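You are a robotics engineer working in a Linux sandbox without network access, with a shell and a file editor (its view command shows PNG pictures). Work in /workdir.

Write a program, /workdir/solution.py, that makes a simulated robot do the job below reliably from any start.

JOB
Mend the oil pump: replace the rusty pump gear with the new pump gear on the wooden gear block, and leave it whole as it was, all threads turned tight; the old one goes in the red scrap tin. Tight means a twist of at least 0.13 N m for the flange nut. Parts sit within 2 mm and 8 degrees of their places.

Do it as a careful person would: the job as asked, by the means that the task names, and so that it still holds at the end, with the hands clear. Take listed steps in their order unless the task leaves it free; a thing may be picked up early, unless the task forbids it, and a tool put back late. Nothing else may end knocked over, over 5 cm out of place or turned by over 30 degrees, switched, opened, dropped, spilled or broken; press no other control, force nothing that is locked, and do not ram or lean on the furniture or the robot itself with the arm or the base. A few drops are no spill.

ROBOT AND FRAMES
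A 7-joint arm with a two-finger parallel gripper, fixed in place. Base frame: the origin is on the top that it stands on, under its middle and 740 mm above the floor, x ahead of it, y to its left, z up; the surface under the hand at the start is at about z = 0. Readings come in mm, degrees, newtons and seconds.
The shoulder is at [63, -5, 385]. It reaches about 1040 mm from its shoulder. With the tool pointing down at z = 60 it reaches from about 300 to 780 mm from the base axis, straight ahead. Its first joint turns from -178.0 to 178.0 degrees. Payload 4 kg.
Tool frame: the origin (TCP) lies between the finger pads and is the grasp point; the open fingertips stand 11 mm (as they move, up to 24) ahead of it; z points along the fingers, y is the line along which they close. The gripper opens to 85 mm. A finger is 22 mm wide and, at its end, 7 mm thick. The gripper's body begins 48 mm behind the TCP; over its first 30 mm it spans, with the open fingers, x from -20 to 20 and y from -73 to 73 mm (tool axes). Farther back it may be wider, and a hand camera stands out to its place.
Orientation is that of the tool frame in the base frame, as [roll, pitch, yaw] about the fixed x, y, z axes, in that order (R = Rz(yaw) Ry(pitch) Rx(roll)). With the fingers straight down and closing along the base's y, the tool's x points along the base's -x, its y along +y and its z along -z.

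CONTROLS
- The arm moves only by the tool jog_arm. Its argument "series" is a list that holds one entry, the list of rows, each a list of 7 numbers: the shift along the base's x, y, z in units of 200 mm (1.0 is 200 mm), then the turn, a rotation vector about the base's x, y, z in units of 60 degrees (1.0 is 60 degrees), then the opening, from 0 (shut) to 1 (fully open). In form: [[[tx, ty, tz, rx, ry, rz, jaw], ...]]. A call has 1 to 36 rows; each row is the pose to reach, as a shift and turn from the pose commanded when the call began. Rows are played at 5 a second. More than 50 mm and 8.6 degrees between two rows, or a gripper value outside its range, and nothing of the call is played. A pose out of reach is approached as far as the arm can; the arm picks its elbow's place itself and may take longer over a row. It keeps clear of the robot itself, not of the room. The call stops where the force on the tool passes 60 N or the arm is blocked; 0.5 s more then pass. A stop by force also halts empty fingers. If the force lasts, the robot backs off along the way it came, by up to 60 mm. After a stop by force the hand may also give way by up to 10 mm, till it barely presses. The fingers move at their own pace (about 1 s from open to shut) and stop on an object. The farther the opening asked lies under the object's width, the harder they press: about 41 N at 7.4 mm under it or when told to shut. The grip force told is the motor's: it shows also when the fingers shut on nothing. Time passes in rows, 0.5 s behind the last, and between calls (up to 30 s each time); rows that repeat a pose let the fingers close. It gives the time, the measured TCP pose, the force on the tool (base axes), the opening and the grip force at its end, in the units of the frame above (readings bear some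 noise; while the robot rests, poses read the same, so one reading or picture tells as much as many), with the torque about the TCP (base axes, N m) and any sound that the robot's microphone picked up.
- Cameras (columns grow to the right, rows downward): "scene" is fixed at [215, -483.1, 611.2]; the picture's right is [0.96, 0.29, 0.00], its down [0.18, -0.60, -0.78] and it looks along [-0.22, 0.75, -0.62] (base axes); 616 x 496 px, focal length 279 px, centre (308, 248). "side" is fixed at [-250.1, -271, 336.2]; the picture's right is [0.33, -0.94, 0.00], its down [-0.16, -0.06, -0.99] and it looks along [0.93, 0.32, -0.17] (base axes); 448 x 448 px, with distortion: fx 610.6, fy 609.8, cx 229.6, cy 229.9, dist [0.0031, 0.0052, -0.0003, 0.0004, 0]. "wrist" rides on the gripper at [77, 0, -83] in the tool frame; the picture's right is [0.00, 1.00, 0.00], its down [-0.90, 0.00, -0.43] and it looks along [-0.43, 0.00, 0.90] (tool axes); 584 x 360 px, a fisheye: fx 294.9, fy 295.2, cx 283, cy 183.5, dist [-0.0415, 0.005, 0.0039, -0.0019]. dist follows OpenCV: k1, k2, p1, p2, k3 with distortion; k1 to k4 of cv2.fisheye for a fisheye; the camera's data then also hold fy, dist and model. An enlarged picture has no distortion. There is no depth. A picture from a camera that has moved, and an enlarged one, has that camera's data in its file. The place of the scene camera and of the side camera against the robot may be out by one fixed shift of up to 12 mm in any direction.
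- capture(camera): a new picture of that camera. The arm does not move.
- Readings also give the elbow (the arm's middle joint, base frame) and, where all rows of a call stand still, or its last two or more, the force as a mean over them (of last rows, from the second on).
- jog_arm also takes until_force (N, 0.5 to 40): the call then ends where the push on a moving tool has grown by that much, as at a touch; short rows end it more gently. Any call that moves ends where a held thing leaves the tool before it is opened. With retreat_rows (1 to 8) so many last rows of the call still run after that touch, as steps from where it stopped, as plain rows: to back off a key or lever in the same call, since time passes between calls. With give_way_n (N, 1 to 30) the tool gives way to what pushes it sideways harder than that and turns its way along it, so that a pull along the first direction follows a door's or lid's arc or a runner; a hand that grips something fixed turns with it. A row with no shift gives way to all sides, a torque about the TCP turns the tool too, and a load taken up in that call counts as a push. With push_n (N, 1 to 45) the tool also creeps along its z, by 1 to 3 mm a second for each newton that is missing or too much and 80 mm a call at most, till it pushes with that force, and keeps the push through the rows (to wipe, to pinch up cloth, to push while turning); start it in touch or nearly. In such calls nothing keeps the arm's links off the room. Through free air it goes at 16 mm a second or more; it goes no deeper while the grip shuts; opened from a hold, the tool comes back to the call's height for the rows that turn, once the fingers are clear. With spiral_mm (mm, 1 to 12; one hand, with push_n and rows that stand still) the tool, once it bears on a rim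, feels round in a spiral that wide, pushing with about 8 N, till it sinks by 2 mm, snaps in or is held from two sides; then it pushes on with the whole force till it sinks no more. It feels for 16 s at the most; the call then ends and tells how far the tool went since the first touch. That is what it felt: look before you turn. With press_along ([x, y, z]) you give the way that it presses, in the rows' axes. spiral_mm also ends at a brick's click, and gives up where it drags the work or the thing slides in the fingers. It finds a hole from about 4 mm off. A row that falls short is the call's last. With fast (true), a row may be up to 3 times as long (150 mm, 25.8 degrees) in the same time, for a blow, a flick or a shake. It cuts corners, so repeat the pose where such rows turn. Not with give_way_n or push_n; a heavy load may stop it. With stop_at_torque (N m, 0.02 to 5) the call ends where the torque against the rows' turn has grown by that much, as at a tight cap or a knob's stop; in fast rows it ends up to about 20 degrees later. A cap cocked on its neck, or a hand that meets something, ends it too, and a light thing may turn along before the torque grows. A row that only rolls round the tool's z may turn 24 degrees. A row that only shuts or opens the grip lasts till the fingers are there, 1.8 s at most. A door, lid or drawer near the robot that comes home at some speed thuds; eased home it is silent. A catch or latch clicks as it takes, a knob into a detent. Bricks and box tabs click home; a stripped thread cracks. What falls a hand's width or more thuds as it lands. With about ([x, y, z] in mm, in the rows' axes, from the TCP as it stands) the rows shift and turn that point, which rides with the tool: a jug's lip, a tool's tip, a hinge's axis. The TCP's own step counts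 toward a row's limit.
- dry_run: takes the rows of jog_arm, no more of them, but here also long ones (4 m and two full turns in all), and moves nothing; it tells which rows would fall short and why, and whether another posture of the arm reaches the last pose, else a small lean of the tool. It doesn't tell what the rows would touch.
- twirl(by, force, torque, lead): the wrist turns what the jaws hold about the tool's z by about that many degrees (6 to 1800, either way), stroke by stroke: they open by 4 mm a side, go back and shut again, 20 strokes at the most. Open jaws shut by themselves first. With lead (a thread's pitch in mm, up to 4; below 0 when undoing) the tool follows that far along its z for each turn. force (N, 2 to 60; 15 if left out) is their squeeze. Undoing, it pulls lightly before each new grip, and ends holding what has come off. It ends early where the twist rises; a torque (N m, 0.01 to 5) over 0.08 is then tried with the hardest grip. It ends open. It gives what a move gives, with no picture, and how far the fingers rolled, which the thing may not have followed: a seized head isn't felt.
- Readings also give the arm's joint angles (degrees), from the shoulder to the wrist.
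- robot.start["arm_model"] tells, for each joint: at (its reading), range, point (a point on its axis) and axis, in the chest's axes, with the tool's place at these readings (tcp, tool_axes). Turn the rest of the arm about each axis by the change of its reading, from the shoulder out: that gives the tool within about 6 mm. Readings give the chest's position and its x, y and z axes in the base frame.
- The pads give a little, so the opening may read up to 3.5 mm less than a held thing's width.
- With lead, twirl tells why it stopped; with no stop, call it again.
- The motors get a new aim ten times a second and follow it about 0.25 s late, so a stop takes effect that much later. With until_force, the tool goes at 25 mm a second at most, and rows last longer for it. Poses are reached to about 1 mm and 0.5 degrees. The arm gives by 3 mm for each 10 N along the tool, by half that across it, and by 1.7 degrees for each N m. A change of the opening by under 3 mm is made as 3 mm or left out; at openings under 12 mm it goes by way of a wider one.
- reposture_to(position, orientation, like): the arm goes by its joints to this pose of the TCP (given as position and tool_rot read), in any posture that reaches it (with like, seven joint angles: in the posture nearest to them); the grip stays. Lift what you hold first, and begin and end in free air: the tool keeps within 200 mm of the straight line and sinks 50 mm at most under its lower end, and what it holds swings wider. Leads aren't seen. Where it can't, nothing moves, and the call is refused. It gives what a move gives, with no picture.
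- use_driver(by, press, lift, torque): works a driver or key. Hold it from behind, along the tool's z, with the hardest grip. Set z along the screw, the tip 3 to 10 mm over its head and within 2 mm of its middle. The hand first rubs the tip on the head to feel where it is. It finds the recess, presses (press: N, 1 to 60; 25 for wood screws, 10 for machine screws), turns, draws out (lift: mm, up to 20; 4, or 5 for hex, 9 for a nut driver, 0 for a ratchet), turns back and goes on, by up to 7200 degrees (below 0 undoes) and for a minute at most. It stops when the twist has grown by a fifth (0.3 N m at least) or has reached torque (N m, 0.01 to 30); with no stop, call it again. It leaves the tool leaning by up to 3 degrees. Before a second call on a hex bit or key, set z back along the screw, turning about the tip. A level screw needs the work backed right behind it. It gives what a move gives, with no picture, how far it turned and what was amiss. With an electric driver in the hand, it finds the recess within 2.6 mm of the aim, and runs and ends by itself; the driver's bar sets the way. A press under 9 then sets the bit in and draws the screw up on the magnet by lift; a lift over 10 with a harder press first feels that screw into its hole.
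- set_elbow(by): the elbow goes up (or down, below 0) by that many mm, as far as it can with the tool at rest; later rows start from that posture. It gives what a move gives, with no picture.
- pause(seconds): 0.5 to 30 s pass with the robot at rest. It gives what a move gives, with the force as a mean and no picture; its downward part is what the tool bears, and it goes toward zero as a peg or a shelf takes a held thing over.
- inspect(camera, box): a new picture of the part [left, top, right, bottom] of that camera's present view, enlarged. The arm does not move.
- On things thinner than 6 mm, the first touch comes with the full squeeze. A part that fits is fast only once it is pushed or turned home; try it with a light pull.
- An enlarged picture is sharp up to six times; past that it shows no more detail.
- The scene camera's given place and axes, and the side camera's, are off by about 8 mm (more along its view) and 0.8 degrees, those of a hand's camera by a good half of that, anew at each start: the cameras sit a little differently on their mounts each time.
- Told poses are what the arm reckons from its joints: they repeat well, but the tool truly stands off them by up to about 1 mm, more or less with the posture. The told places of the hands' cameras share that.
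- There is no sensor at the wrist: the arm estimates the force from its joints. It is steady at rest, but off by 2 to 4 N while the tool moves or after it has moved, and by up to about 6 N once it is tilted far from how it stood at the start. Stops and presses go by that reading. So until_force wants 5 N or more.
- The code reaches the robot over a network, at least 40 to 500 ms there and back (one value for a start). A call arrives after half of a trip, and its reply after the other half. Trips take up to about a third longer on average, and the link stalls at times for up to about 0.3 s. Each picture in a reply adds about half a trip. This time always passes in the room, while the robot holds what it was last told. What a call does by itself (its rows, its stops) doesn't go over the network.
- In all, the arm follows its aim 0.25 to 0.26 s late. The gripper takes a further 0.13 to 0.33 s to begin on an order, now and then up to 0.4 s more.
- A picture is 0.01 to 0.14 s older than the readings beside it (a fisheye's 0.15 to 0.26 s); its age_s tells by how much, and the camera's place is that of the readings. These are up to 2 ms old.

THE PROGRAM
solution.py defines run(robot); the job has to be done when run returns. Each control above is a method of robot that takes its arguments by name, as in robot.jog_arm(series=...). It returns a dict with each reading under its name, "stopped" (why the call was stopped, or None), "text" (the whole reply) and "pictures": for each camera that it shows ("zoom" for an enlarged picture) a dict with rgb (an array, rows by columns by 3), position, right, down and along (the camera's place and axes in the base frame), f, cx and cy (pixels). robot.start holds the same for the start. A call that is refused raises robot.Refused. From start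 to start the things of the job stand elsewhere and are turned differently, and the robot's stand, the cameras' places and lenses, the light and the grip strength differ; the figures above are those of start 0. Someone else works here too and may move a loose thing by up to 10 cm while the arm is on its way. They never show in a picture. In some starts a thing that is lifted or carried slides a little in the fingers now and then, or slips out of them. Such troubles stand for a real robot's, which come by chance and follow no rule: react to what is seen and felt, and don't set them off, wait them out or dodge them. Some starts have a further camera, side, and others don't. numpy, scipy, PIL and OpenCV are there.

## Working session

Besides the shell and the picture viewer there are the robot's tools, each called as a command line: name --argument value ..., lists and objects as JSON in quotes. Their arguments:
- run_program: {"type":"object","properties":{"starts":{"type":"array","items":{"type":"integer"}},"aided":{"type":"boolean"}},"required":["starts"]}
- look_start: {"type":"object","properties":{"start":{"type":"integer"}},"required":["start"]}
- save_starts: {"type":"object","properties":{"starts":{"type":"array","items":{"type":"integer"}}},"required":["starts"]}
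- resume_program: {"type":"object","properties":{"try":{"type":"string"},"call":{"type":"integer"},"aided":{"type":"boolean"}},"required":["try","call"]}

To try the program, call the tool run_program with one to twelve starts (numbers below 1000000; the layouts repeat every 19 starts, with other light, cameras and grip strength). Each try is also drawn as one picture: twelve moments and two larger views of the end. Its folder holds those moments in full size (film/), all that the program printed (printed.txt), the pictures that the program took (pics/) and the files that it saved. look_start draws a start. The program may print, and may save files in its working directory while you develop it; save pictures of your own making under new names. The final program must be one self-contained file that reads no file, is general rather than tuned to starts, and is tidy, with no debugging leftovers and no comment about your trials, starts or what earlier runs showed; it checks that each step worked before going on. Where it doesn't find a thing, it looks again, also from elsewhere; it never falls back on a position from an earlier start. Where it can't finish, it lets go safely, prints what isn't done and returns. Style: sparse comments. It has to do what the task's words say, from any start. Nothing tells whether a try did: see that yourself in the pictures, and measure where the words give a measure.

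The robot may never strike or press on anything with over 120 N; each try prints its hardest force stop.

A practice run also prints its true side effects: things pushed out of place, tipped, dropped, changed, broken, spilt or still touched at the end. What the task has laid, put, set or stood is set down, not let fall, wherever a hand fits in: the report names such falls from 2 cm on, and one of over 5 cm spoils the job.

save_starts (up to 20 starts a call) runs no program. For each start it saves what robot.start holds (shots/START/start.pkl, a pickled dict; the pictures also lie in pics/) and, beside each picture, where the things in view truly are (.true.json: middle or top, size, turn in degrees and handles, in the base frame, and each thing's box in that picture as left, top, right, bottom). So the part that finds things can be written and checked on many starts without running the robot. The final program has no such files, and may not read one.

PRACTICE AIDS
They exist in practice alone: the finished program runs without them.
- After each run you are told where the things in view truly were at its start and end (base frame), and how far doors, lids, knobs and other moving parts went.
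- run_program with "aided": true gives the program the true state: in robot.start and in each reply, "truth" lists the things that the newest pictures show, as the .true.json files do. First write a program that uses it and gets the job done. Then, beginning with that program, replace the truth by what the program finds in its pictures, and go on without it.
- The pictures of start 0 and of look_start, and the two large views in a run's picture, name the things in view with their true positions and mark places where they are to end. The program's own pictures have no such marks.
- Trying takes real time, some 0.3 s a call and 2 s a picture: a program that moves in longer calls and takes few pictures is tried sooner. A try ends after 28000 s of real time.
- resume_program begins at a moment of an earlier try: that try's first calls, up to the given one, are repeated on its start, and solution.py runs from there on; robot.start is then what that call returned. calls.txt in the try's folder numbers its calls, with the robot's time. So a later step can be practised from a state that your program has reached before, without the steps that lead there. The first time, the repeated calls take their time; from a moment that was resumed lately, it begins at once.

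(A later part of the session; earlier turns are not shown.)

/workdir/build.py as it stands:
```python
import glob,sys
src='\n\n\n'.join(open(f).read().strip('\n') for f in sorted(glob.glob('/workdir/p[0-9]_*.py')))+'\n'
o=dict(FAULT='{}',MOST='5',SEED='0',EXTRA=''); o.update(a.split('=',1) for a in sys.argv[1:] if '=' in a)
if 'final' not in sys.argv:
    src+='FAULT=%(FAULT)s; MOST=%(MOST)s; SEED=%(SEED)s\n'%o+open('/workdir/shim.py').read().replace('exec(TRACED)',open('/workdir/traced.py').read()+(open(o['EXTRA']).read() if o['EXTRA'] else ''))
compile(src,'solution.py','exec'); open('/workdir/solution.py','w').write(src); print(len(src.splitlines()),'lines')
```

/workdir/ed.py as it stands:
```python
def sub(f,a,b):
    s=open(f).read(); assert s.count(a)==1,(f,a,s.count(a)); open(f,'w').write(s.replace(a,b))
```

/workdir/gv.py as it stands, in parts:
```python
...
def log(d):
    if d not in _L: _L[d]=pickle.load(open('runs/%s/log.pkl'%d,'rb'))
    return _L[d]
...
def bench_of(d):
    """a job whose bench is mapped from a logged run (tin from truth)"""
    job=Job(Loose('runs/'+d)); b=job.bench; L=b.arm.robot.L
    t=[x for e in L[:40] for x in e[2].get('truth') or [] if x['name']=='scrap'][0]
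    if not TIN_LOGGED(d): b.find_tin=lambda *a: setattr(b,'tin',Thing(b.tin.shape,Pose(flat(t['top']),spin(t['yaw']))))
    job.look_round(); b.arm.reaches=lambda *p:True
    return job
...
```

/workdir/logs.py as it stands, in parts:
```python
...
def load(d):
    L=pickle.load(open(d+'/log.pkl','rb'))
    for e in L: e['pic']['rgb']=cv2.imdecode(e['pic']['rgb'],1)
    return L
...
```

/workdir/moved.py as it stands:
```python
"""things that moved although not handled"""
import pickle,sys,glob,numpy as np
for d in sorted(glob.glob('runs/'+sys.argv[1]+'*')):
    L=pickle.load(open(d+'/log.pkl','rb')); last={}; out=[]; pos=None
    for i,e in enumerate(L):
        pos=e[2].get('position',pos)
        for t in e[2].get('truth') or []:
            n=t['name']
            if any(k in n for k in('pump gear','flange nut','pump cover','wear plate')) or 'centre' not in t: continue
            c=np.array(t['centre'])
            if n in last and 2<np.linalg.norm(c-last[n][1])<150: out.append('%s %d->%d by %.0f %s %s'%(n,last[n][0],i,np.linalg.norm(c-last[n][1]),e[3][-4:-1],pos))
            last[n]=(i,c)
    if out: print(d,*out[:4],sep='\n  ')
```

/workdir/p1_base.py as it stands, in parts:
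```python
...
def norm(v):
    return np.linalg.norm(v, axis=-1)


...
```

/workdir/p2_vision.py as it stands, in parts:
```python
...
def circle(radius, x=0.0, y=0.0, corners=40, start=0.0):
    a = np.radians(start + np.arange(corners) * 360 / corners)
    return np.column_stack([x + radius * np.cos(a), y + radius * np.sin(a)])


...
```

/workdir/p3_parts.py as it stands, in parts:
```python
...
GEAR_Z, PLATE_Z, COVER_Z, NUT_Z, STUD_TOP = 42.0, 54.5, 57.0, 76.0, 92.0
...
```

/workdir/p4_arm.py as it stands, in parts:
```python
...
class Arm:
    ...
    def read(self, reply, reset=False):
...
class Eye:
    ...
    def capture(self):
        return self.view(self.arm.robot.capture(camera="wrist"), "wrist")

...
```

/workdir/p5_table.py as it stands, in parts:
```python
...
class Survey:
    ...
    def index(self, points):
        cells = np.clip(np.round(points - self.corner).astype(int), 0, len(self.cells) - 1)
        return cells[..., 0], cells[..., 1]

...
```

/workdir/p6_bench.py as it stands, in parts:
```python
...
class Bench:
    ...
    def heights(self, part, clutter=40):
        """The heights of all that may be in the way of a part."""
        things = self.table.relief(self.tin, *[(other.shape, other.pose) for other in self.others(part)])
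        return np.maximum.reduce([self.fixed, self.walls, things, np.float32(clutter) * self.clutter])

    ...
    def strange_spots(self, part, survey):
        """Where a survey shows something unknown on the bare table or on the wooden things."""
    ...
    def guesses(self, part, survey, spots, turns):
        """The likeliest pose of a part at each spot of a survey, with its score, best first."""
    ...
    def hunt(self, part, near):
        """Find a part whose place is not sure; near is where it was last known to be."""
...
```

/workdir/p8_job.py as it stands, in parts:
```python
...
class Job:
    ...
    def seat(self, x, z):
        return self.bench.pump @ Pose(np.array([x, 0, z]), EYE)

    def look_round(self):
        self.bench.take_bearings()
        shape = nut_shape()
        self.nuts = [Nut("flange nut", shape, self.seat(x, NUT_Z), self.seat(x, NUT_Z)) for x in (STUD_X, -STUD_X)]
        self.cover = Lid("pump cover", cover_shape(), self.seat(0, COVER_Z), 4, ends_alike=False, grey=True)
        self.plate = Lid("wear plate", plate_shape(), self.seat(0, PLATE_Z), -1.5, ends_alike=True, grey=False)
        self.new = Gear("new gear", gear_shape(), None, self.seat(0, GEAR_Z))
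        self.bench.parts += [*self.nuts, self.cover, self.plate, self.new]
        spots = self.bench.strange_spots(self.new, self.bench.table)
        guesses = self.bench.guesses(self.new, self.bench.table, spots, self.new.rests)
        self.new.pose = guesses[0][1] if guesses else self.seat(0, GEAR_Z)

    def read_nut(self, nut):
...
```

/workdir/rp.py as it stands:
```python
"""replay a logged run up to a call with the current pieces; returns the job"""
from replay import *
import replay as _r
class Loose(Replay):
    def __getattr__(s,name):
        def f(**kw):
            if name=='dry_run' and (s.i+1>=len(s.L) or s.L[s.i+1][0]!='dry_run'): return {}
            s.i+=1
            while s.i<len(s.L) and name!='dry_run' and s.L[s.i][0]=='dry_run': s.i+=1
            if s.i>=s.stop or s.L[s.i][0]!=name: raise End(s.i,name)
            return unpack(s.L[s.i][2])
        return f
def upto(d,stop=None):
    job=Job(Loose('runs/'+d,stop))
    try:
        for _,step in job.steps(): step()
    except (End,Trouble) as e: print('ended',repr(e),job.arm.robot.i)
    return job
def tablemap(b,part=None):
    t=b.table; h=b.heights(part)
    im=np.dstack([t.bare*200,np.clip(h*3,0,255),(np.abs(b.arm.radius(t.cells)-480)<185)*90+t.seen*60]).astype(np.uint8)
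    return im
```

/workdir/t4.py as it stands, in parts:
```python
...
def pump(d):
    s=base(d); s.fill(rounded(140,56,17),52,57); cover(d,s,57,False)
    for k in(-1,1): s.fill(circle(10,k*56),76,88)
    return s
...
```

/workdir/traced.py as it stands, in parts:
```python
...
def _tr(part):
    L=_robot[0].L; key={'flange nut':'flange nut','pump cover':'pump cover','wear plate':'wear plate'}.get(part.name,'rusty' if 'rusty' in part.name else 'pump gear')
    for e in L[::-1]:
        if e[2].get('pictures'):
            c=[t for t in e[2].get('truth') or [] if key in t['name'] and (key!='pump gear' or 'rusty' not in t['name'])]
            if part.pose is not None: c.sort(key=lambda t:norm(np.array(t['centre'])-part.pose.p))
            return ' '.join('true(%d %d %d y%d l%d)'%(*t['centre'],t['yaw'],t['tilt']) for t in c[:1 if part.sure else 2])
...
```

```bash
cd /workdir && cat > t30.py <<'E'
from gv import *
import sys
d=sys.argv[1]
j=bench_of(d); b=j.bench; t=b.table; L=log(d)
print([ (i,x['centre']) for i,e in enumerate(L[:175]) if isinstance(e[2],dict) for x in e[2].get('truth') or [] if x['name']=='pump gear' and abs(x['centre'][2]-42)>3][::4])
print(b.strange_spots(j.new,t))
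im=np.dstack([t.bare*200,np.clip(b.heights(j.new)*3,0,255),t.floor*90+t.seen*60]).astype(np.uint8)
im=np.ascontiguousarray(im)
for s,_ in b.strange_spots(j.new,t):
    i=t.index(s); cv2.circle(im,(int(i[1]),int(i[0])),22,(255,255,255),2)
g=[x['centre'] for e in L[:60] if isinstance(e[2],dict) for x in e[2].get('truth') or [] if x['name']=='pump gear' and abs(x['centre'][2]-42)>3][-1]
i=t.index(np.array(g)); cv2.circle(im,(int(i[1]),int(i[0])),28,(0,255,255),1)
cv2.imwrite('v/a.png',im[::-1,::-1])
E
python t30.py 025_start55
```

```text
[(0, [372.0, 85.0, 28.0]), (4, [372.0, 85.0, 28.0]), (8, [372.0, 85.0, 28.0]), (12, [372.0, 85.0, 28.0]), (16, [372.0, 85.0, 28.0]), (20, [372.0, 85.0, 28.0]), (24, [372.0, 85.0, 28.0]), (28, [372.0, 85.0, 28.0]), (32, [372.0, 85.0, 28.0]), (36, [372.0, 85.0, 28.0]), (40, [372.0, 85.0, 28.0]), (44, [372.0, 85.0, 28.0]), (48, [372.0, 85.0, 28.0]), (52, [372.0, 85.0, 28.0]), (56, [372.0, 85.0, 28.0]), (60, [372.0, 85.0, 28.0]), (64, [372.0, 85.0, 28.0]), (68, [372.0, 85.0, 28.0]), (72, [372.0, 85.0, 28.0]), (76, [372.0, 85.0, 28.0]), (80, [372.0, 85.0, 28.0]), (84, [372.0, 85.0, 28.0]), (88, [372.0, 85.0, 28.0]), (92, [372.0, 85.0, 28.0]), (96, [372.0, 85.0, 28.0]), (100, [372.0, 85.0, 28.0]), (104, [372.0, 85.0, 28.0]), (108, [372.0, 85.0, 28.0]), (112, [372.0, 85.0, 28.0]), (116, [372.0, 85.0, 28.0]), (120, [372.0, 85.0, 28.0]), (124, [372.0, 85.0, 28.0]), (128, [372.0, 85.0, 28.0]), (132, [372.0, 85.0, 28.0]), (136, [372.0, 85.0, 28.0]), (140, [372.0, 85.0, 28.0]), (144, [372.0, 85.0, 28.0]), (148, [372.0, 85.0, 28.0]), (152, [372.0, 85.0, 28.0]), (156, [372.0, 85.0, 28.0]), (160, [372.0, 85.0, 28.0]), (164, [372.0, 85.0, 28.0]), (168, [377.0, 94.0, 22.0]), (172, [383.0, 95.0, 21.0])]
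[(array([-170.09,  479.99,    0.  ], dtype=float32), np.float64(28.74456470360962)), (array([493.91, 289.99,   0.  ], dtype=float32), np.float64(28.74456470360962)), (array([-92.09, 346.99,   0.  ], dtype=float32), np.float64(28.74456470360962)), (array([ 281.91, -142.01,    0.  ], dtype=float32), np.float64(28.74456470360962)), (array([495.91, 203.99,   0.  ], dtype=float32), np.float64(28.74456470360962))]
```

View /workdir/v/a.png

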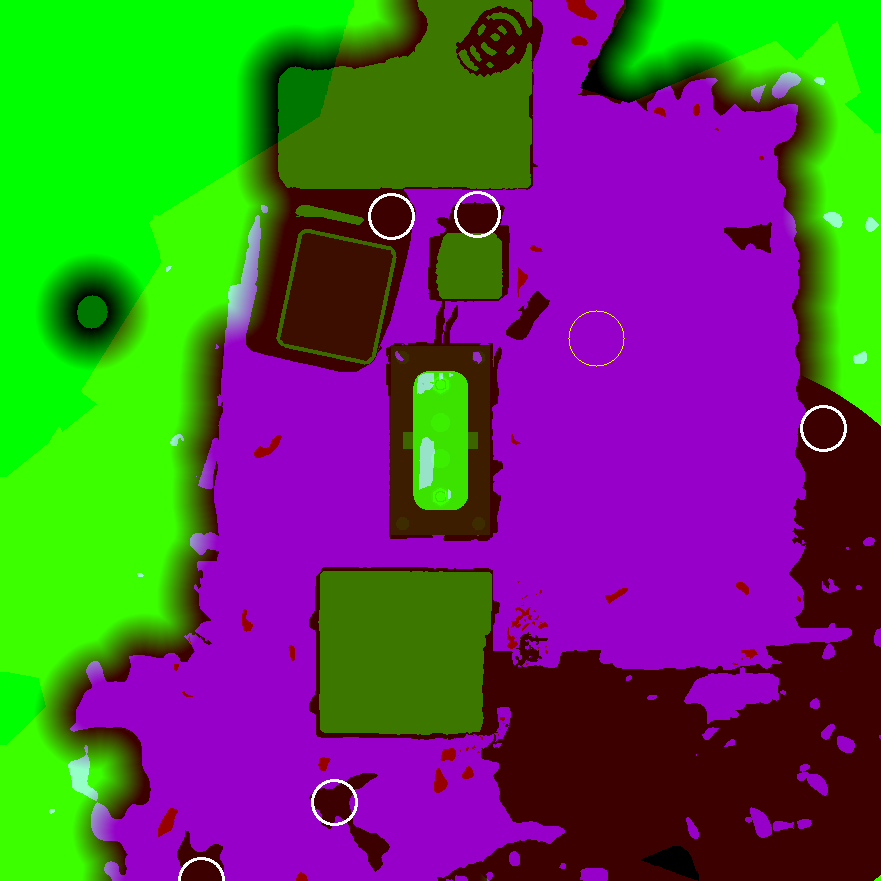

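```bash
cd /workdir && python - <<'E'
from ed import sub
sub('p8_job.py','''        self.new.pose = guesses[0][1] if guesses else self.seat(0, GEAR_Z)
''','''        score, self.new.pose = guesses[0] if guesses else (0, self.seat(0, GEAR_Z))
        if score < 0.75 * self.new.plain:
            self.bench.hunt(self.new, self.bench.pump.p)
''')
E
cat > js.py <<'E'
"""joint and event statistics of runs"""
import pickle,sys,glob,numpy as np,re
for d in sorted(glob.glob('runs/'+sys.argv[1]+'*')):
    try: L=pickle.load(open(d+'/log.pkl','rb'))
    except Exception: print(d,'no log'); continue
    R=[e[2] for e in L if isinstance(e[2],dict) and 'joint angles' in e[2]]
    J=np.array([r['joint angles'] for r in R]); E=np.array([r['elbow'] for r in R]); F=np.array([np.linalg.norm(r['wrist_force']) for r in R])
    t=open(d+'/trace.txt').read()
    print(d[5:],'elbow %.0f'%E[:,2].min(),'j3 %.0f j4 %.0f j5 %.0f j6 %.0f j7 %.0f'%tuple(np.abs(J).max(0)[2:]),'F%.0f'%F.max(),'reach',sum('out of reach' in r['text'] for r in R),'repost',sum(e[0]=='reposture_to' for e in L),
      *['%s %d'%(k,t.count(v)) for k,v in dict(fault='FAULT',lose=' lose ',right=' right ',shove=' shove ',tiles=' tiles ',spiral='went since',jam='insert raised Jam',blocked='Blocked',no='-> False').items() if t.count(v)])
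E
python js.py 025
```

```text
025_start41 elbow 552 j3 69 j4 138 j5 76 j6 66 j7 123 F7 reach 0 repost 0 fault 2 lose 2 right 3 tiles 3
025_start43 elbow 492 j3 57 j4 126 j5 63 j6 75 j7 151 F5 reach 0 repost 0 fault 2 lose 2 right 1 tiles 2
025_start46 elbow 617 j3 66 j4 134 j5 55 j6 75 j7 145 F13 reach 0 repost 0 fault 2 lose 2 tiles 2 spiral 1
025_start49 elbow 636 j3 57 j4 145 j5 75 j6 71 j7 145 F8 reach 0 repost 0 fault 2 lose 2 tiles 3
025_start50 elbow 612 j3 57 j4 135 j5 72 j6 75 j7 129 F6 reach 0 repost 0 fault 1 lose 1 tiles 2
025_start53 elbow 408 j3 65 j4 122 j5 68 j6 84 j7 138 F6 reach 0 repost 0 fault 2 lose 4 right 2 tiles 3
025_start55 elbow 499 j3 97 j4 142 j5 139 j6 91 j7 176 F9 reach 0 repost 1 fault 2 lose 2 right 7 tiles 7
025_start56 elbow 527 j3 56 j4 145 j5 97 j6 59 j7 101 F8 reach 0 repost 0 fault 2 lose 2 right 1 tiles 3
```

View /workdir/runs/025_start43/film.png

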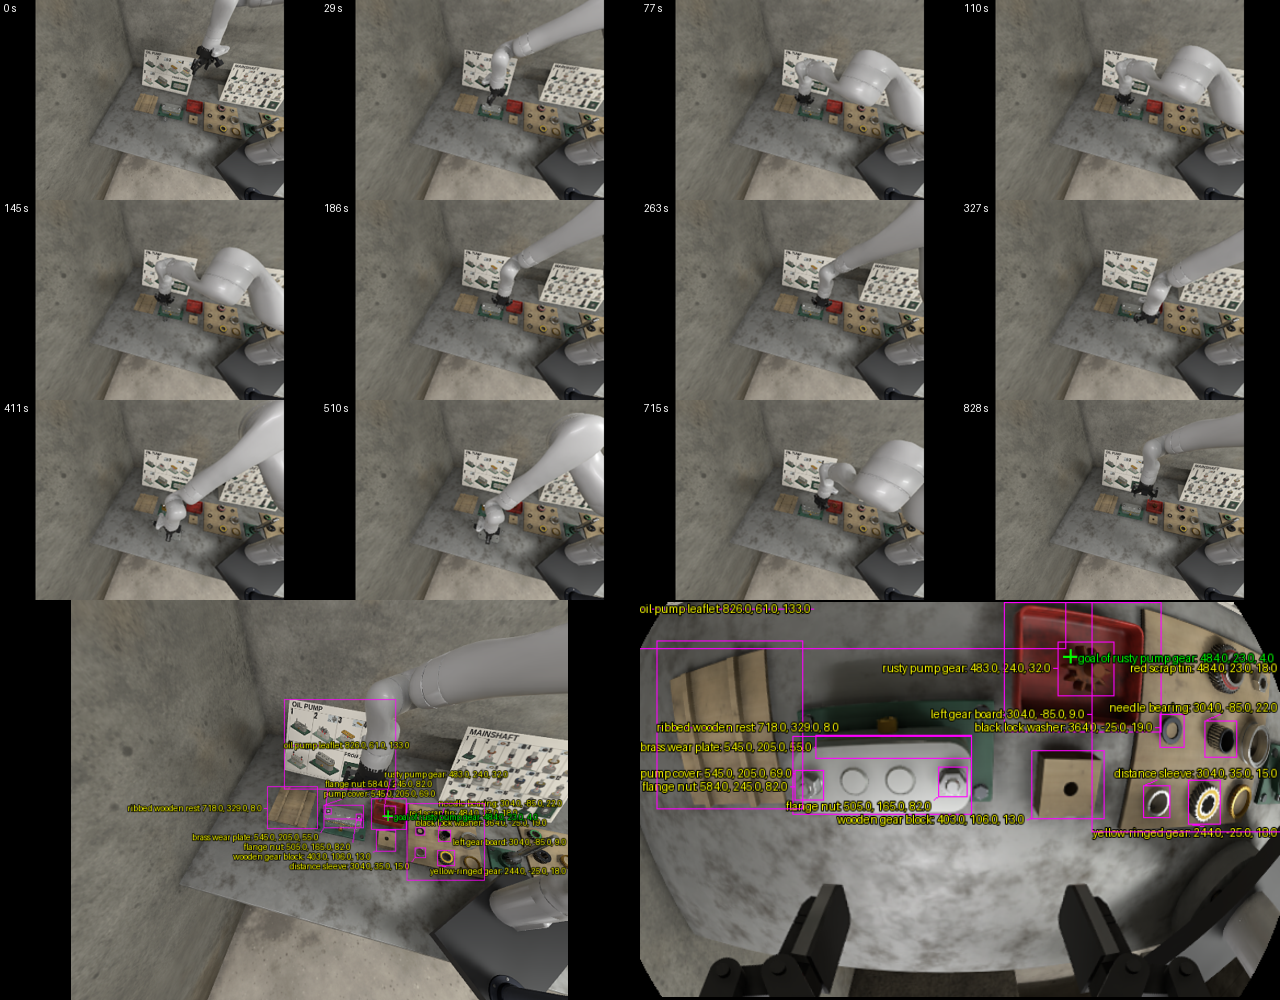

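```bash
cd /workdir && cat > solution.py <<'E'
import cv2, numpy as np
def run(robot):
    for t in robot.start["truth"]:
        if "oil pump leaflet" in t["name"]: print(t)
    for cam in ("scene","side"):
        if cam in robot.start["pictures"]:
            r=robot.capture(camera=cam)
            for t in r["truth"]:
                if "oil pump leaflet" in t["name"]:
                    b=t.get("box") or t.get("boxes"); print(cam,b)
E
ls shots | head -30; ls shots/0 shots/0/pics; python - <<'E'
import json,glob
for f in sorted(glob.glob('/workdir/shots/*/pics/*.true.json')):
    d=json.load(open(f)); d=d if isinstance(d,list) else d.get('things',d)
    for t in d:
        if 'oil pump leaflet' in t['name']:
            b=t['box']; 
            if (b[2]-b[0])>200: print(f,b)
E
```

```text
0
1
10
11
12
13
14
15
16
17
18
2
3
4
5
6
7
8
9
shots/0:
pics
start.pkl

shots/0/pics:
000_scene.json
000_scene.png
000_scene.true.json
000_side.json
000_side.png
000_side.true.json
000_wrist.json
000_wrist.png
000_wrist.true.json
/workdir/shots/12/pics/000_wrist.true.json [308, 7, 535, 375]
/workdir/shots/17/pics/000_wrist.true.json [307, -109, 598, 320]
/workdir/shots/4/pics/000_wrist.true.json [148, 164, 499, 378]
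/workdir/shots/5/pics/000_wrist.true.json [198, 148, 429, 395]
/workdir/shots/8/pics/000_side.true.json [219, 121, 461, 332]
/workdir/shots/8/pics/000_wrist.true.json [335, -134, 602, 256]
```

```bash
cd /workdir && cat > solution.py <<'E'
def run(robot):
    robot.inspect(camera="side", box=[219,121,447,332])
E
```

```text
(no output)
```

run_program --starts '[8]' --aided true

```text
start 8: the program ran to its end; ended at 0 s after 1 calls; force stops 0; side effects: none; picture: runs/026_start8/film.png
truly, at the start (base frame, mm): pump gear middle [333.0, 155.0, 28.0], turned -108.0 degrees; brass wear plate middle [320.0, 240.0, 55.0], turned 0.0 degrees; pump cover middle [320.0, 240.0, 69.0], turned 0.0 degrees; flange nut middle [264.0, 240.0, 82.0], turned 0.0 degrees; flange nut middle [376.0, 240.0, 82.0], turned 0.0 degrees; scrap top [464.0, 357.0, 4.0], turned -8.0 degrees; red scrap tin middle [464.0, 357.0, 18.0], turned -8.0 degrees; wooden gear block middle [490.0, 210.0, 13.0], turned 0.0 degrees; black lock washer middle [610.0, 275.0, 19.0], turned 143.0 degrees; oil pump leaflet middle [269.0, 536.0, 133.0], turned 2.0 degrees; distance sleeve middle [610.0, 190.0, 15.0], turned 110.0 degrees; needle bearing middle [695.0, 275.0, 22.0], turned 11.0 degrees; red-ringed gear middle [695.0, 360.0, 22.0], turned 22.0 degrees; left gear board middle [695.0, 275.0, 9.0], turned 0.0 degrees; yellow-ringed gear middle [695.0, 190.0, 18.0], turned 99.0 degrees
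truly, at the end (base frame, mm): pump gear middle [333.0, 155.0, 28.0], turned -108.0 degrees; brass wear plate middle [320.0, 240.0, 55.0], turned 0.0 degrees; pump cover middle [320.0, 240.0, 69.0], turned 0.0 degrees; flange nut middle [264.0, 240.0, 82.0], turned 0.0 degrees; flange nut middle [376.0, 240.0, 82.0], turned 0.0 degrees; scrap top [464.0, 357.0, 4.0], turned -8.0 degrees; red scrap tin middle [464.0, 357.0, 18.0], turned -8.0 degrees; wooden gear block middle [490.0, 210.0, 13.0], turned 0.0 degrees; black lock washer middle [610.0, 275.0, 19.0], turned 143.0 degrees; oil pump leaflet middle [269.0, 536.0, 133.0], turned 2.0 degrees; distance sleeve middle [610.0, 190.0, 15.0], turned 110.0 degrees; needle bearing middle [695.0, 275.0, 22.0], turned 11.0 degrees; red-ringed gear middle [695.0, 360.0, 22.0], turned 22.0 degrees; left gear board middle [695.0, 275.0, 9.0], turned 0.0 degrees; yellow-ringed gear middle [695.0, 190.0, 18.0], turned 99.0 degrees
```

```bash
cd /workdir && python build.py final && ls runs/026*/pics && cp runs/026_start8/pics/*zoom*.png v/a.png
```

```text
1724 lines
000_scene.json
000_scene.png
000_side.json
000_side.png
000_wrist.json
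000_wrist.png
001_zoom.json
001_zoom.png
```

View /workdir/v/a.png

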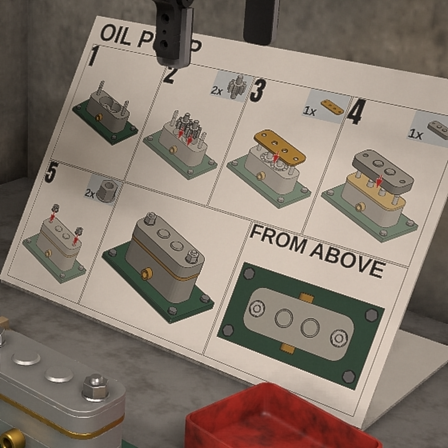

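```bash
cd /workdir && python build.py 'FAULT={"Nut":0.2,"Lid":0.25,"Gear":0.2}' MOST=2 SEED=0
```

```text
1828 lines
```

run_program --starts '[57,58,59,60,61,63,64,66]' --aided true

```text
start 57: the program ran to its end; ended at 750 s after 319 calls; force stops 0; side effects: none; picture: runs/027_start57/film.png
truly, at the start (base frame, mm): pump gear middle [325.0, 103.0, 28.0], turned 9.0 degrees; brass wear plate middle [474.0, 134.0, 55.0], turned -135.0 degrees; pump cover middle [474.0, 134.0, 69.0], turned -135.0 degrees; flange nut middle [513.0, 174.0, 82.0], turned -135.0 degrees; flange nut middle [434.0, 95.0, 82.0], turned -135.0 degrees; scrap top [512.0, 3.0, 4.0], turned -141.0 degrees; oil pump leaflet middle [617.0, -171.0, 133.0], turned -136.0 degrees; red scrap tin middle [512.0, 3.0, 18.0], turned -141.0 degrees; wooden gear block middle [332.0, 35.0, 13.0], turned -135.0 degrees; black lock washer middle [293.0, -96.0, 19.0], turned 8.0 degrees; red-ringed gear middle [293.0, -216.0, 22.0], turned -113.0 degrees; distance sleeve middle [233.0, -35.0, 15.0], turned -25.0 degrees; needle bearing middle [233.0, -156.0, 22.0], turned -124.0 degrees
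truly, at the end (base frame, mm): pump gear middle [461.0, 121.0, 42.0], turned 27.0 degrees; brass wear plate middle [473.0, 134.0, 55.0], turned -135.0 degrees; pump cover middle [474.0, 134.0, 69.0], turned -135.0 degrees; flange nut middle [513.0, 174.0, 82.0], turned 10.0 degrees; flange nut middle [434.0, 95.0, 82.0], turned 7.0 degrees; rusty pump gear middle [513.0, 2.0, 32.0], turned -134.0 degrees; scrap top [512.0, 3.0, 4.0], turned -141.0 degrees; wooden gear block middle [332.0, 35.0, 13.0], turned -135.0 degrees; red scrap tin middle [512.0, 3.0, 18.0], turned -141.0 degrees; black lock washer middle [293.0, -96.0, 19.0], turned 8.0 degrees; distance sleeve middle [233.0, -35.0, 15.0], turned -25.0 degrees; oil pump leaflet middle [617.0, -171.0, 133.0], turned -136.0 degrees; ribbed wooden rest middle [647.0, 258.0, 8.0], turned -135.0 degrees; needle bearing middle [233.0, -156.0, 22.0], turned -124.0 degrees; yellow-ringed gear middle [173.0, -95.0, 18.0], turned -36.0 degrees; left gear board middle [233.0, -156.0, 9.0], turned -135.0 degrees
The pump is mended.

start 58: the program ran to its end; ended at 880 s after 380 calls; force stops 0; side effects: none; picture: runs/027_start58/film.png
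truly, at the start (base frame, mm): pump gear middle [128.0, 494.0, 28.0], turned 63.0 degrees; brass wear plate middle [240.0, 630.0, 55.0], turned -90.0 degrees; pump cover middle [240.0, 630.0, 69.0], turned -90.0 degrees; flange nut middle [240.0, 686.0, 82.0], turned -90.0 degrees; flange nut middle [240.0, 574.0, 82.0], turned -90.0 degrees; scrap top [348.0, 471.0, 4.0], turned -91.0 degrees; wooden gear block middle [210.0, 460.0, 13.0], turned -90.0 degrees; distance sleeve middle [190.0, 340.0, 15.0], turned 20.0 degrees; black lock washer middle [275.0, 340.0, 19.0], turned 53.0 degrees; red scrap tin middle [348.0, 471.0, 18.0], turned -91.0 degrees; yellow-ringed gear middle [190.0, 255.0, 18.0], turned 9.0 degrees; needle bearing middle [275.0, 255.0, 22.0], turned -79.0 degrees; left gear board middle [275.0, 255.0, 9.0], turned -90.0 degrees; oil pump leaflet middle [523.0, 584.0, 133.0], turned -90.0 degrees; red-ringed gear middle [360.0, 255.0, 22.0], turned -68.0 degrees; brass synchro ring middle [190.0, 170.0, 20.0], turned -57.0 degrees
truly, at the end (base frame, mm): pump gear middle [240.0, 612.0, 42.0], turned 71.0 degrees; brass wear plate middle [240.0, 630.0, 55.0], turned -89.0 degrees; pump cover middle [240.0, 629.0, 69.0], turned -90.0 degrees; flange nut middle [240.0, 686.0, 82.0], turned 57.0 degrees; flange nut middle [240.0, 574.0, 82.0], turned 69.0 degrees; rusty pump gear middle [347.0, 471.0, 32.0], turned -88.0 degrees; scrap top [348.0, 471.0, 4.0], turned -91.0 degrees; wooden gear block middle [210.0, 460.0, 13.0], turned -90.0 degrees; red scrap tin middle [348.0, 471.0, 18.0], turned -91.0 degrees; oil pump leaflet middle [523.0, 584.0, 133.0], turned -90.0 degrees; black lock washer middle [275.0, 340.0, 19.0], turned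 53.0 degrees; distance sleeve middle [190.0, 340.0, 15.0], turned 20.0 degrees; ribbed wooden rest middle [275.0, 840.0, 8.0], turned -90.0 degrees; needle bearing middle [275.0, 255.0, 22.0], turned -79.0 degrees; yellow-ringed gear middle [190.0, 255.0, 18.0], turned 9.0 degrees; left gear board middle [275.0, 255.0, 9.0], turned -90.0 degrees
The pump is mended.

start 59: the program ran to its end; ended at 922 s after 381 calls; force stops 0; side effects: none; picture: runs/027_start59/film.png
truly, at the start (base frame, mm): pump gear middle [428.0, 302.0, 28.0], turned -159.0 degrees; brass wear plate middle [615.0, 276.0, 55.0], turned -135.0 degrees; pump cover middle [615.0, 276.0, 69.0], turned -135.0 degrees; flange nut middle [655.0, 315.0, 82.0], turned -135.0 degrees; flange nut middle [576.0, 236.0, 82.0], turned -135.0 degrees; scrap top [557.0, 104.0, 4.0], turned 40.0 degrees; red-ringed gear middle [435.0, -74.0, 22.0], turned -113.0 degrees; black lock washer middle [435.0, 46.0, 19.0], turned 8.0 degrees; needle bearing middle [375.0, -14.0, 22.0], turned -124.0 degrees; mainshaft nut middle [375.0, -134.0, 16.0], turned -135.0 degrees; red scrap tin middle [557.0, 104.0, 18.0], turned 40.0 degrees; left gear board middle [375.0, -14.0, 9.0], turned -135.0 degrees; grooved shift sleeve middle [315.0, -74.0, 21.0], turned -80.0 degrees; mainshaft leaflet middle [416.0, -346.0, 133.0], turned -135.0 degrees; distance sleeve middle [375.0, 106.0, 15.0], turned -25.0 degrees; yellow-ringed gear middle [315.0, 46.0, 18.0], turned -36.0 degrees
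truly, at the end (base frame, mm): pump gear middle [603.0, 263.0, 42.0], turned -154.0 degrees; brass wear plate middle [616.0, 275.0, 55.0], turned -135.0 degrees; pump cover middle [616.0, 276.0, 69.0], turned -135.0 degrees; flange nut middle [655.0, 315.0, 82.0], turned 15.0 degrees; flange nut middle [576.0, 236.0, 82.0], turned 15.0 degrees; rusty pump gear middle [557.0, 102.0, 32.0], turned -131.0 degrees; scrap top [557.0, 104.0, 4.0], turned 40.0 degrees; wooden gear block middle [474.0, 177.0, 13.0], turned -135.0 degrees; red scrap tin middle [557.0, 104.0, 18.0], turned 40.0 degrees; black lock washer middle [435.0, 46.0, 19.0], turned 8.0 degrees; distance sleeve middle [375.0, 106.0, 15.0], turned -25.0 degrees; oil pump leaflet middle [871.0, 124.0, 133.0], turned -146.0 degrees; ribbed wooden rest middle [789.0, 399.0, 8.0], turned -135.0 degrees; needle bearing middle [375.0, -14.0, 22.0], turned -124.0 degrees; yellow-ringed gear middle [315.0, 46.0, 18.0], turned -36.0 degrees; left gear board middle [375.0, -14.0, 9.0], turned -135.0 degrees
The pump is mended.

start 60: the program ran to its end; ended at 937 s after 438 calls; force stops 0; side effects: none; picture: runs/027_start60/film.png
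truly, at the start (base frame, mm): pump gear middle [224.0, 397.0, 20.0], turned -38.0 degrees; brass wear plate middle [92.0, 361.0, 55.0], turned 45.0 degrees; pump cover middle [92.0, 361.0, 69.0], turned 45.0 degrees; flange nut middle [52.0, 321.0, 82.0], turned 45.0 degrees; flange nut middle [131.0, 400.0, 82.0], turned 45.0 degrees; scrap top [158.0, 538.0, 4.0], turned 46.0 degrees; oil pump leaflet middle [-83.0, 598.0, 133.0], turned 49.0 degrees; ribbed wooden rest middle [-81.0, 237.0, 8.0], turned 45.0 degrees; red scrap tin middle [158.0, 538.0, 18.0], turned 46.0 degrees
truly, at the end (base frame, mm): pump gear middle [105.0, 373.0, 42.0], turned -80.0 degrees; brass wear plate middle [92.0, 361.0, 55.0], turned 45.0 degrees; pump cover middle [92.0, 361.0, 69.0], turned 45.0 degrees; flange nut middle [52.0, 321.0, 82.0], turned -165.0 degrees; flange nut middle [131.0, 400.0, 82.0], turned -170.0 degrees; rusty pump gear middle [158.0, 538.0, 32.0], turned 59.0 degrees; scrap top [158.0, 538.0, 4.0], turned 46.0 degrees; ribbed wooden rest middle [-81.0, 237.0, 8.0], turned 45.0 degrees; red scrap tin middle [158.0, 538.0, 18.0], turned 46.0 degrees; oil pump leaflet middle [-84.0, 599.0, 133.0], turned 49.0 degrees; wooden gear block middle [285.0, 449.0, 13.0], turned 39.0 degrees; black lock washer middle [272.0, 590.0, 19.0], turned -172.0 degrees; distance sleeve middle [332.0, 530.0, 15.0], turned 155.0 degrees
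The pump is mended.

start 61: the program ran to its end; ended at 1735 s after 458 calls; force stops 0; side effects: none; picture: runs/027_start61/film.png
truly, at the start (base frame, mm): pump gear middle [354.0, 558.0, 28.0], turned 17.0 degrees; brass wear plate middle [240.0, 530.0, 55.0], turned -90.0 degrees; pump cover middle [240.0, 530.0, 69.0], turned -90.0 degrees; flange nut middle [240.0, 586.0, 82.0], turned -90.0 degrees; flange nut middle [240.0, 474.0, 82.0], turned -90.0 degrees; scrap top [365.0, 428.0, 4.0], turned -91.0 degrees; wooden gear block middle [210.0, 360.0, 13.0], turned -90.0 degrees; distance sleeve middle [190.0, 240.0, 15.0], turned 20.0 degrees; black lock washer middle [275.0, 240.0, 19.0], turned 53.0 degrees; yellow-ringed gear middle [190.0, 155.0, 18.0], turned 9.0 degrees
truly, at the end (base frame, mm): pump gear middle [354.0, 558.0, 28.0], turned 17.0 degrees; brass wear plate middle [240.0, 530.0, 55.0], turned -90.0 degrees; pump cover middle [240.0, 530.0, 69.0], turned -90.0 degrees; flange nut middle [204.0, 566.0, 20.0], turned -114.0 degrees; flange nut middle [240.0, 474.0, 82.0], turned -90.0 degrees; scrap top [365.0, 428.0, 4.0], turned -91.0 degrees; wooden gear block middle [210.0, 360.0, 13.0], turned -90.0 degrees; ribbed wooden rest middle [275.0, 740.0, 8.0], turned -90.0 degrees; red scrap tin middle [365.0, 428.0, 18.0], turned -91.0 degrees; distance sleeve middle [190.0, 240.0, 15.0], turned 20.0 degrees; black lock washer middle [275.0, 240.0, 19.0], turned 53.0 degrees; oil pump leaflet middle [537.0, 470.0, 133.0], turned -93.0 degrees
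Stopped: the flange nut could not be picked up. Not done: taking off the first nut, taking off the second nut, taking off the cover, taking off the wear plate, scrapping the rusty gear, fitting the new gear, fitting the wear plate, fitting the cover, tightening the first nut, tightening the second nut.

start 63: the program ran to its end; ended at 945 s after 382 calls; force stops 0; side effects: none; picture: runs/027_start63/film.png
truly, at the start (base frame, mm): pump gear middle [442.0, 231.0, 28.0], turned 141.0 degrees; brass wear plate middle [544.0, 205.0, 55.0], turned -135.0 degrees; pump cover middle [544.0, 205.0, 69.0], turned -135.0 degrees; flange nut middle [584.0, 245.0, 82.0], turned -135.0 degrees; flange nut middle [505.0, 165.0, 82.0], turned -135.0 degrees; scrap top [522.0, -11.0, 4.0], turned -140.0 degrees; red scrap tin middle [522.0, -11.0, 18.0], turned -140.0 degrees; black lock washer middle [364.0, -25.0, 19.0], turned 8.0 degrees; red-ringed gear middle [364.0, -145.0, 22.0], turned -113.0 degrees; wooden gear block middle [403.0, 106.0, 13.0], turned -135.0 degrees; needle bearing middle [304.0, -85.0, 22.0], turned -124.0 degrees; distance sleeve middle [304.0, 35.0, 15.0], turned -25.0 degrees; oil pump leaflet middle [800.0, 21.0, 133.0], turned -133.0 degrees; left gear board middle [304.0, -85.0, 9.0], turned -135.0 degrees; mainshaft nut middle [304.0, -205.0, 16.0], turned -135.0 degrees; yellow-ringed gear middle [244.0, -25.0, 18.0], turned -36.0 degrees
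truly, at the end (base frame, mm): pump gear middle [532.0, 192.0, 42.0], turned 170.0 degrees; brass wear plate middle [545.0, 205.0, 55.0], turned -135.0 degrees; pump cover middle [544.0, 205.0, 69.0], turned -135.0 degrees; flange nut middle [584.0, 245.0, 82.0], turned 20.0 degrees; flange nut middle [505.0, 165.0, 82.0], turned 14.0 degrees; rusty pump gear middle [521.0, -11.0, 32.0], turned -140.0 degrees; scrap top [522.0, -11.0, 4.0], turned -140.0 degrees; wooden gear block middle [403.0, 106.0, 13.0], turned -135.0 degrees; red scrap tin middle [522.0, -11.0, 18.0], turned -140.0 degrees; black lock washer middle [364.0, -25.0, 19.0], turned 8.0 degrees; distance sleeve middle [304.0, 35.0, 15.0], turned -25.0 degrees; ribbed wooden rest middle [718.0, 329.0, 8.0], turned -135.0 degrees; oil pump leaflet middle [800.0, 21.0, 133.0], turned -133.0 degrees; needle bearing middle [304.0, -85.0, 22.0], turned -124.0 degrees; yellow-ringed gear middle [244.0, -25.0, 18.0], turned -36.0 degrees; left gear board middle [304.0, -85.0, 9.0], turned -135.0 degrees
The pump is mended.

start 64: the program ran to its end; ended at 922 s after 426 calls; force stops 0; side effects: none; picture: runs/027_start64/film.png
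truly, at the start (base frame, mm): pump gear middle [149.0, 574.0, 28.0], turned 116.0 degrees; brass wear plate middle [240.0, 630.0, 55.0], turned -90.0 degrees; pump cover middle [240.0, 630.0, 69.0], turned -90.0 degrees; flange nut middle [240.0, 686.0, 82.0], turned -90.0 degrees; flange nut middle [240.0, 574.0, 82.0], turned -90.0 degrees; scrap top [332.0, 469.0, 4.0], turned -78.0 degrees; distance sleeve middle [190.0, 340.0, 15.0], turned 20.0 degrees
truly, at the end (base frame, mm): pump gear middle [240.0, 612.0, 42.0], turned 144.0 degrees; brass wear plate middle [240.0, 630.0, 55.0], turned -90.0 degrees; pump cover middle [240.0, 630.0, 69.0], turned -90.0 degrees; flange nut middle [240.0, 686.0, 82.0], turned 62.0 degrees; flange nut middle [240.0, 574.0, 82.0], turned 60.0 degrees; rusty pump gear middle [333.0, 469.0, 32.0], turned -94.0 degrees; scrap top [332.0, 469.0, 4.0], turned -78.0 degrees; wooden gear block middle [210.0, 460.0, 13.0], turned -90.0 degrees; red scrap tin middle [332.0, 469.0, 18.0], turned -78.0 degrees; black lock washer middle [275.0, 340.0, 19.0], turned 53.0 degrees; distance sleeve middle [190.0, 340.0, 15.0], turned 20.0 degrees; oil pump leaflet middle [526.0, 713.0, 133.0], turned -84.0 degrees; ribbed wooden rest middle [275.0, 840.0, 8.0], turned -90.0 degrees; needle bearing middle [275.0, 255.0, 22.0], turned -79.0 degrees; yellow-ringed gear middle [190.0, 255.0, 18.0], turned 9.0 degrees; left gear board middle [275.0, 255.0, 9.0], turned -90.0 degrees
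The pump is mended.

start 66: the program ran to its end; ended at 747 s after 334 calls; force stops 0; side effects: none; picture: runs/027_start66/film.png
truly, at the start (base frame, mm): pump gear middle [537.0, -96.0, 28.0], turned -92.0 degrees; brass wear plate middle [630.0, -240.0, 55.0], turned 180.0 degrees; pump cover middle [630.0, -240.0, 69.0], turned -180.0 degrees; flange nut middle [686.0, -240.0, 82.0], turned -180.0 degrees; flange nut middle [574.0, -240.0, 82.0], turned -180.0 degrees; scrap top [464.0, -340.0, 4.0], turned -178.0 degrees; needle bearing middle [255.0, -275.0, 22.0], turned -169.0 degrees; red-ringed gear middle [255.0, -360.0, 22.0], turned -158.0 degrees; black lock washer middle [340.0, -275.0, 19.0], turned -37.0 degrees; left gear board middle [255.0, -275.0, 9.0], turned 180.0 degrees; grooved shift sleeve middle [170.0, -275.0, 21.0], turned -125.0 degrees; yellow-ringed gear middle [255.0, -190.0, 18.0], turned -81.0 degrees; mainshaft nut middle [170.0, -360.0, 16.0], turned 180.0 degrees; distance sleeve middle [340.0, -190.0, 15.0], turned -70.0 degrees; brass synchro ring middle [170.0, -190.0, 20.0], turned -147.0 degrees; red scrap tin middle [464.0, -340.0, 18.0], turned -178.0 degrees
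truly, at the end (base frame, mm): pump gear middle [612.0, -240.0, 42.0], turned -55.0 degrees; brass wear plate middle [631.0, -240.0, 55.0], turned 180.0 degrees; pump cover middle [631.0, -240.0, 69.0], turned 180.0 degrees; flange nut middle [686.0, -240.0, 82.0], turned -30.0 degrees; flange nut middle [574.0, -240.0, 82.0], turned -25.0 degrees; rusty pump gear middle [465.0, -340.0, 32.0], turned -179.0 degrees; scrap top [464.0, -340.0, 4.0], turned -178.0 degrees; wooden gear block middle [460.0, -210.0, 13.0], turned 180.0 degrees; red scrap tin middle [464.0, -340.0, 18.0], turned -178.0 degrees; black lock washer middle [340.0, -275.0, 19.0], turned -37.0 degrees; distance sleeve middle [340.0, -190.0, 15.0], turned -70.0 degrees; ribbed wooden rest middle [840.0, -275.0, 8.0], turned 180.0 degrees; oil pump leaflet middle [733.0, -524.0, 133.0], turned 179.0 degrees; needle bearing middle [255.0, -275.0, 22.0], turned -169.0 degrees; yellow-ringed gear middle [255.0, -190.0, 18.0], turned -81.0 degrees; left gear board middle [255.0, -275.0, 9.0], turned 180.0 degrees
The pump is mended.
```

```bash
cd /workdir; python js.py 027; python moved.py 027
```

```text
027_start57 elbow 561 j3 53 j4 138 j5 76 j6 74 j7 148 F6 reach 0 repost 0 tiles 1
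027_start58 elbow 471 j3 54 j4 122 j5 54 j6 92 j7 102 F6 reach 0 repost 0 fault 2 lose 2 tiles 3 spiral 1
027_start59 elbow 464 j3 68 j4 101 j5 70 j6 86 j7 145 F6 reach 0 repost 0 fault 2 lose 2 tiles 3
027_start60 elbow 558 j3 65 j4 138 j5 74 j6 65 j7 91 F5 reach 0 repost 0 fault 2 lose 4 right 2 tiles 3
027_start61 elbow 459 j3 72 j4 119 j5 68 j6 88 j7 101 F5 reach 0 repost 0 fault 1 lose 1 shove 12 tiles 10
027_start63 elbow 504 j3 58 j4 130 j5 92 j6 74 j7 150 F8 reach 0 repost 0 fault 2 lose 2 tiles 3
027_start64 elbow 472 j3 53 j4 127 j5 62 j6 90 j7 108 F9 reach 0 repost 0 fault 2 lose 2 right 1 tiles 3
027_start66 elbow 467 j3 56 j4 119 j5 75 j6 87 j7 125 F6 reach 0 repost 0 tiles 2
```

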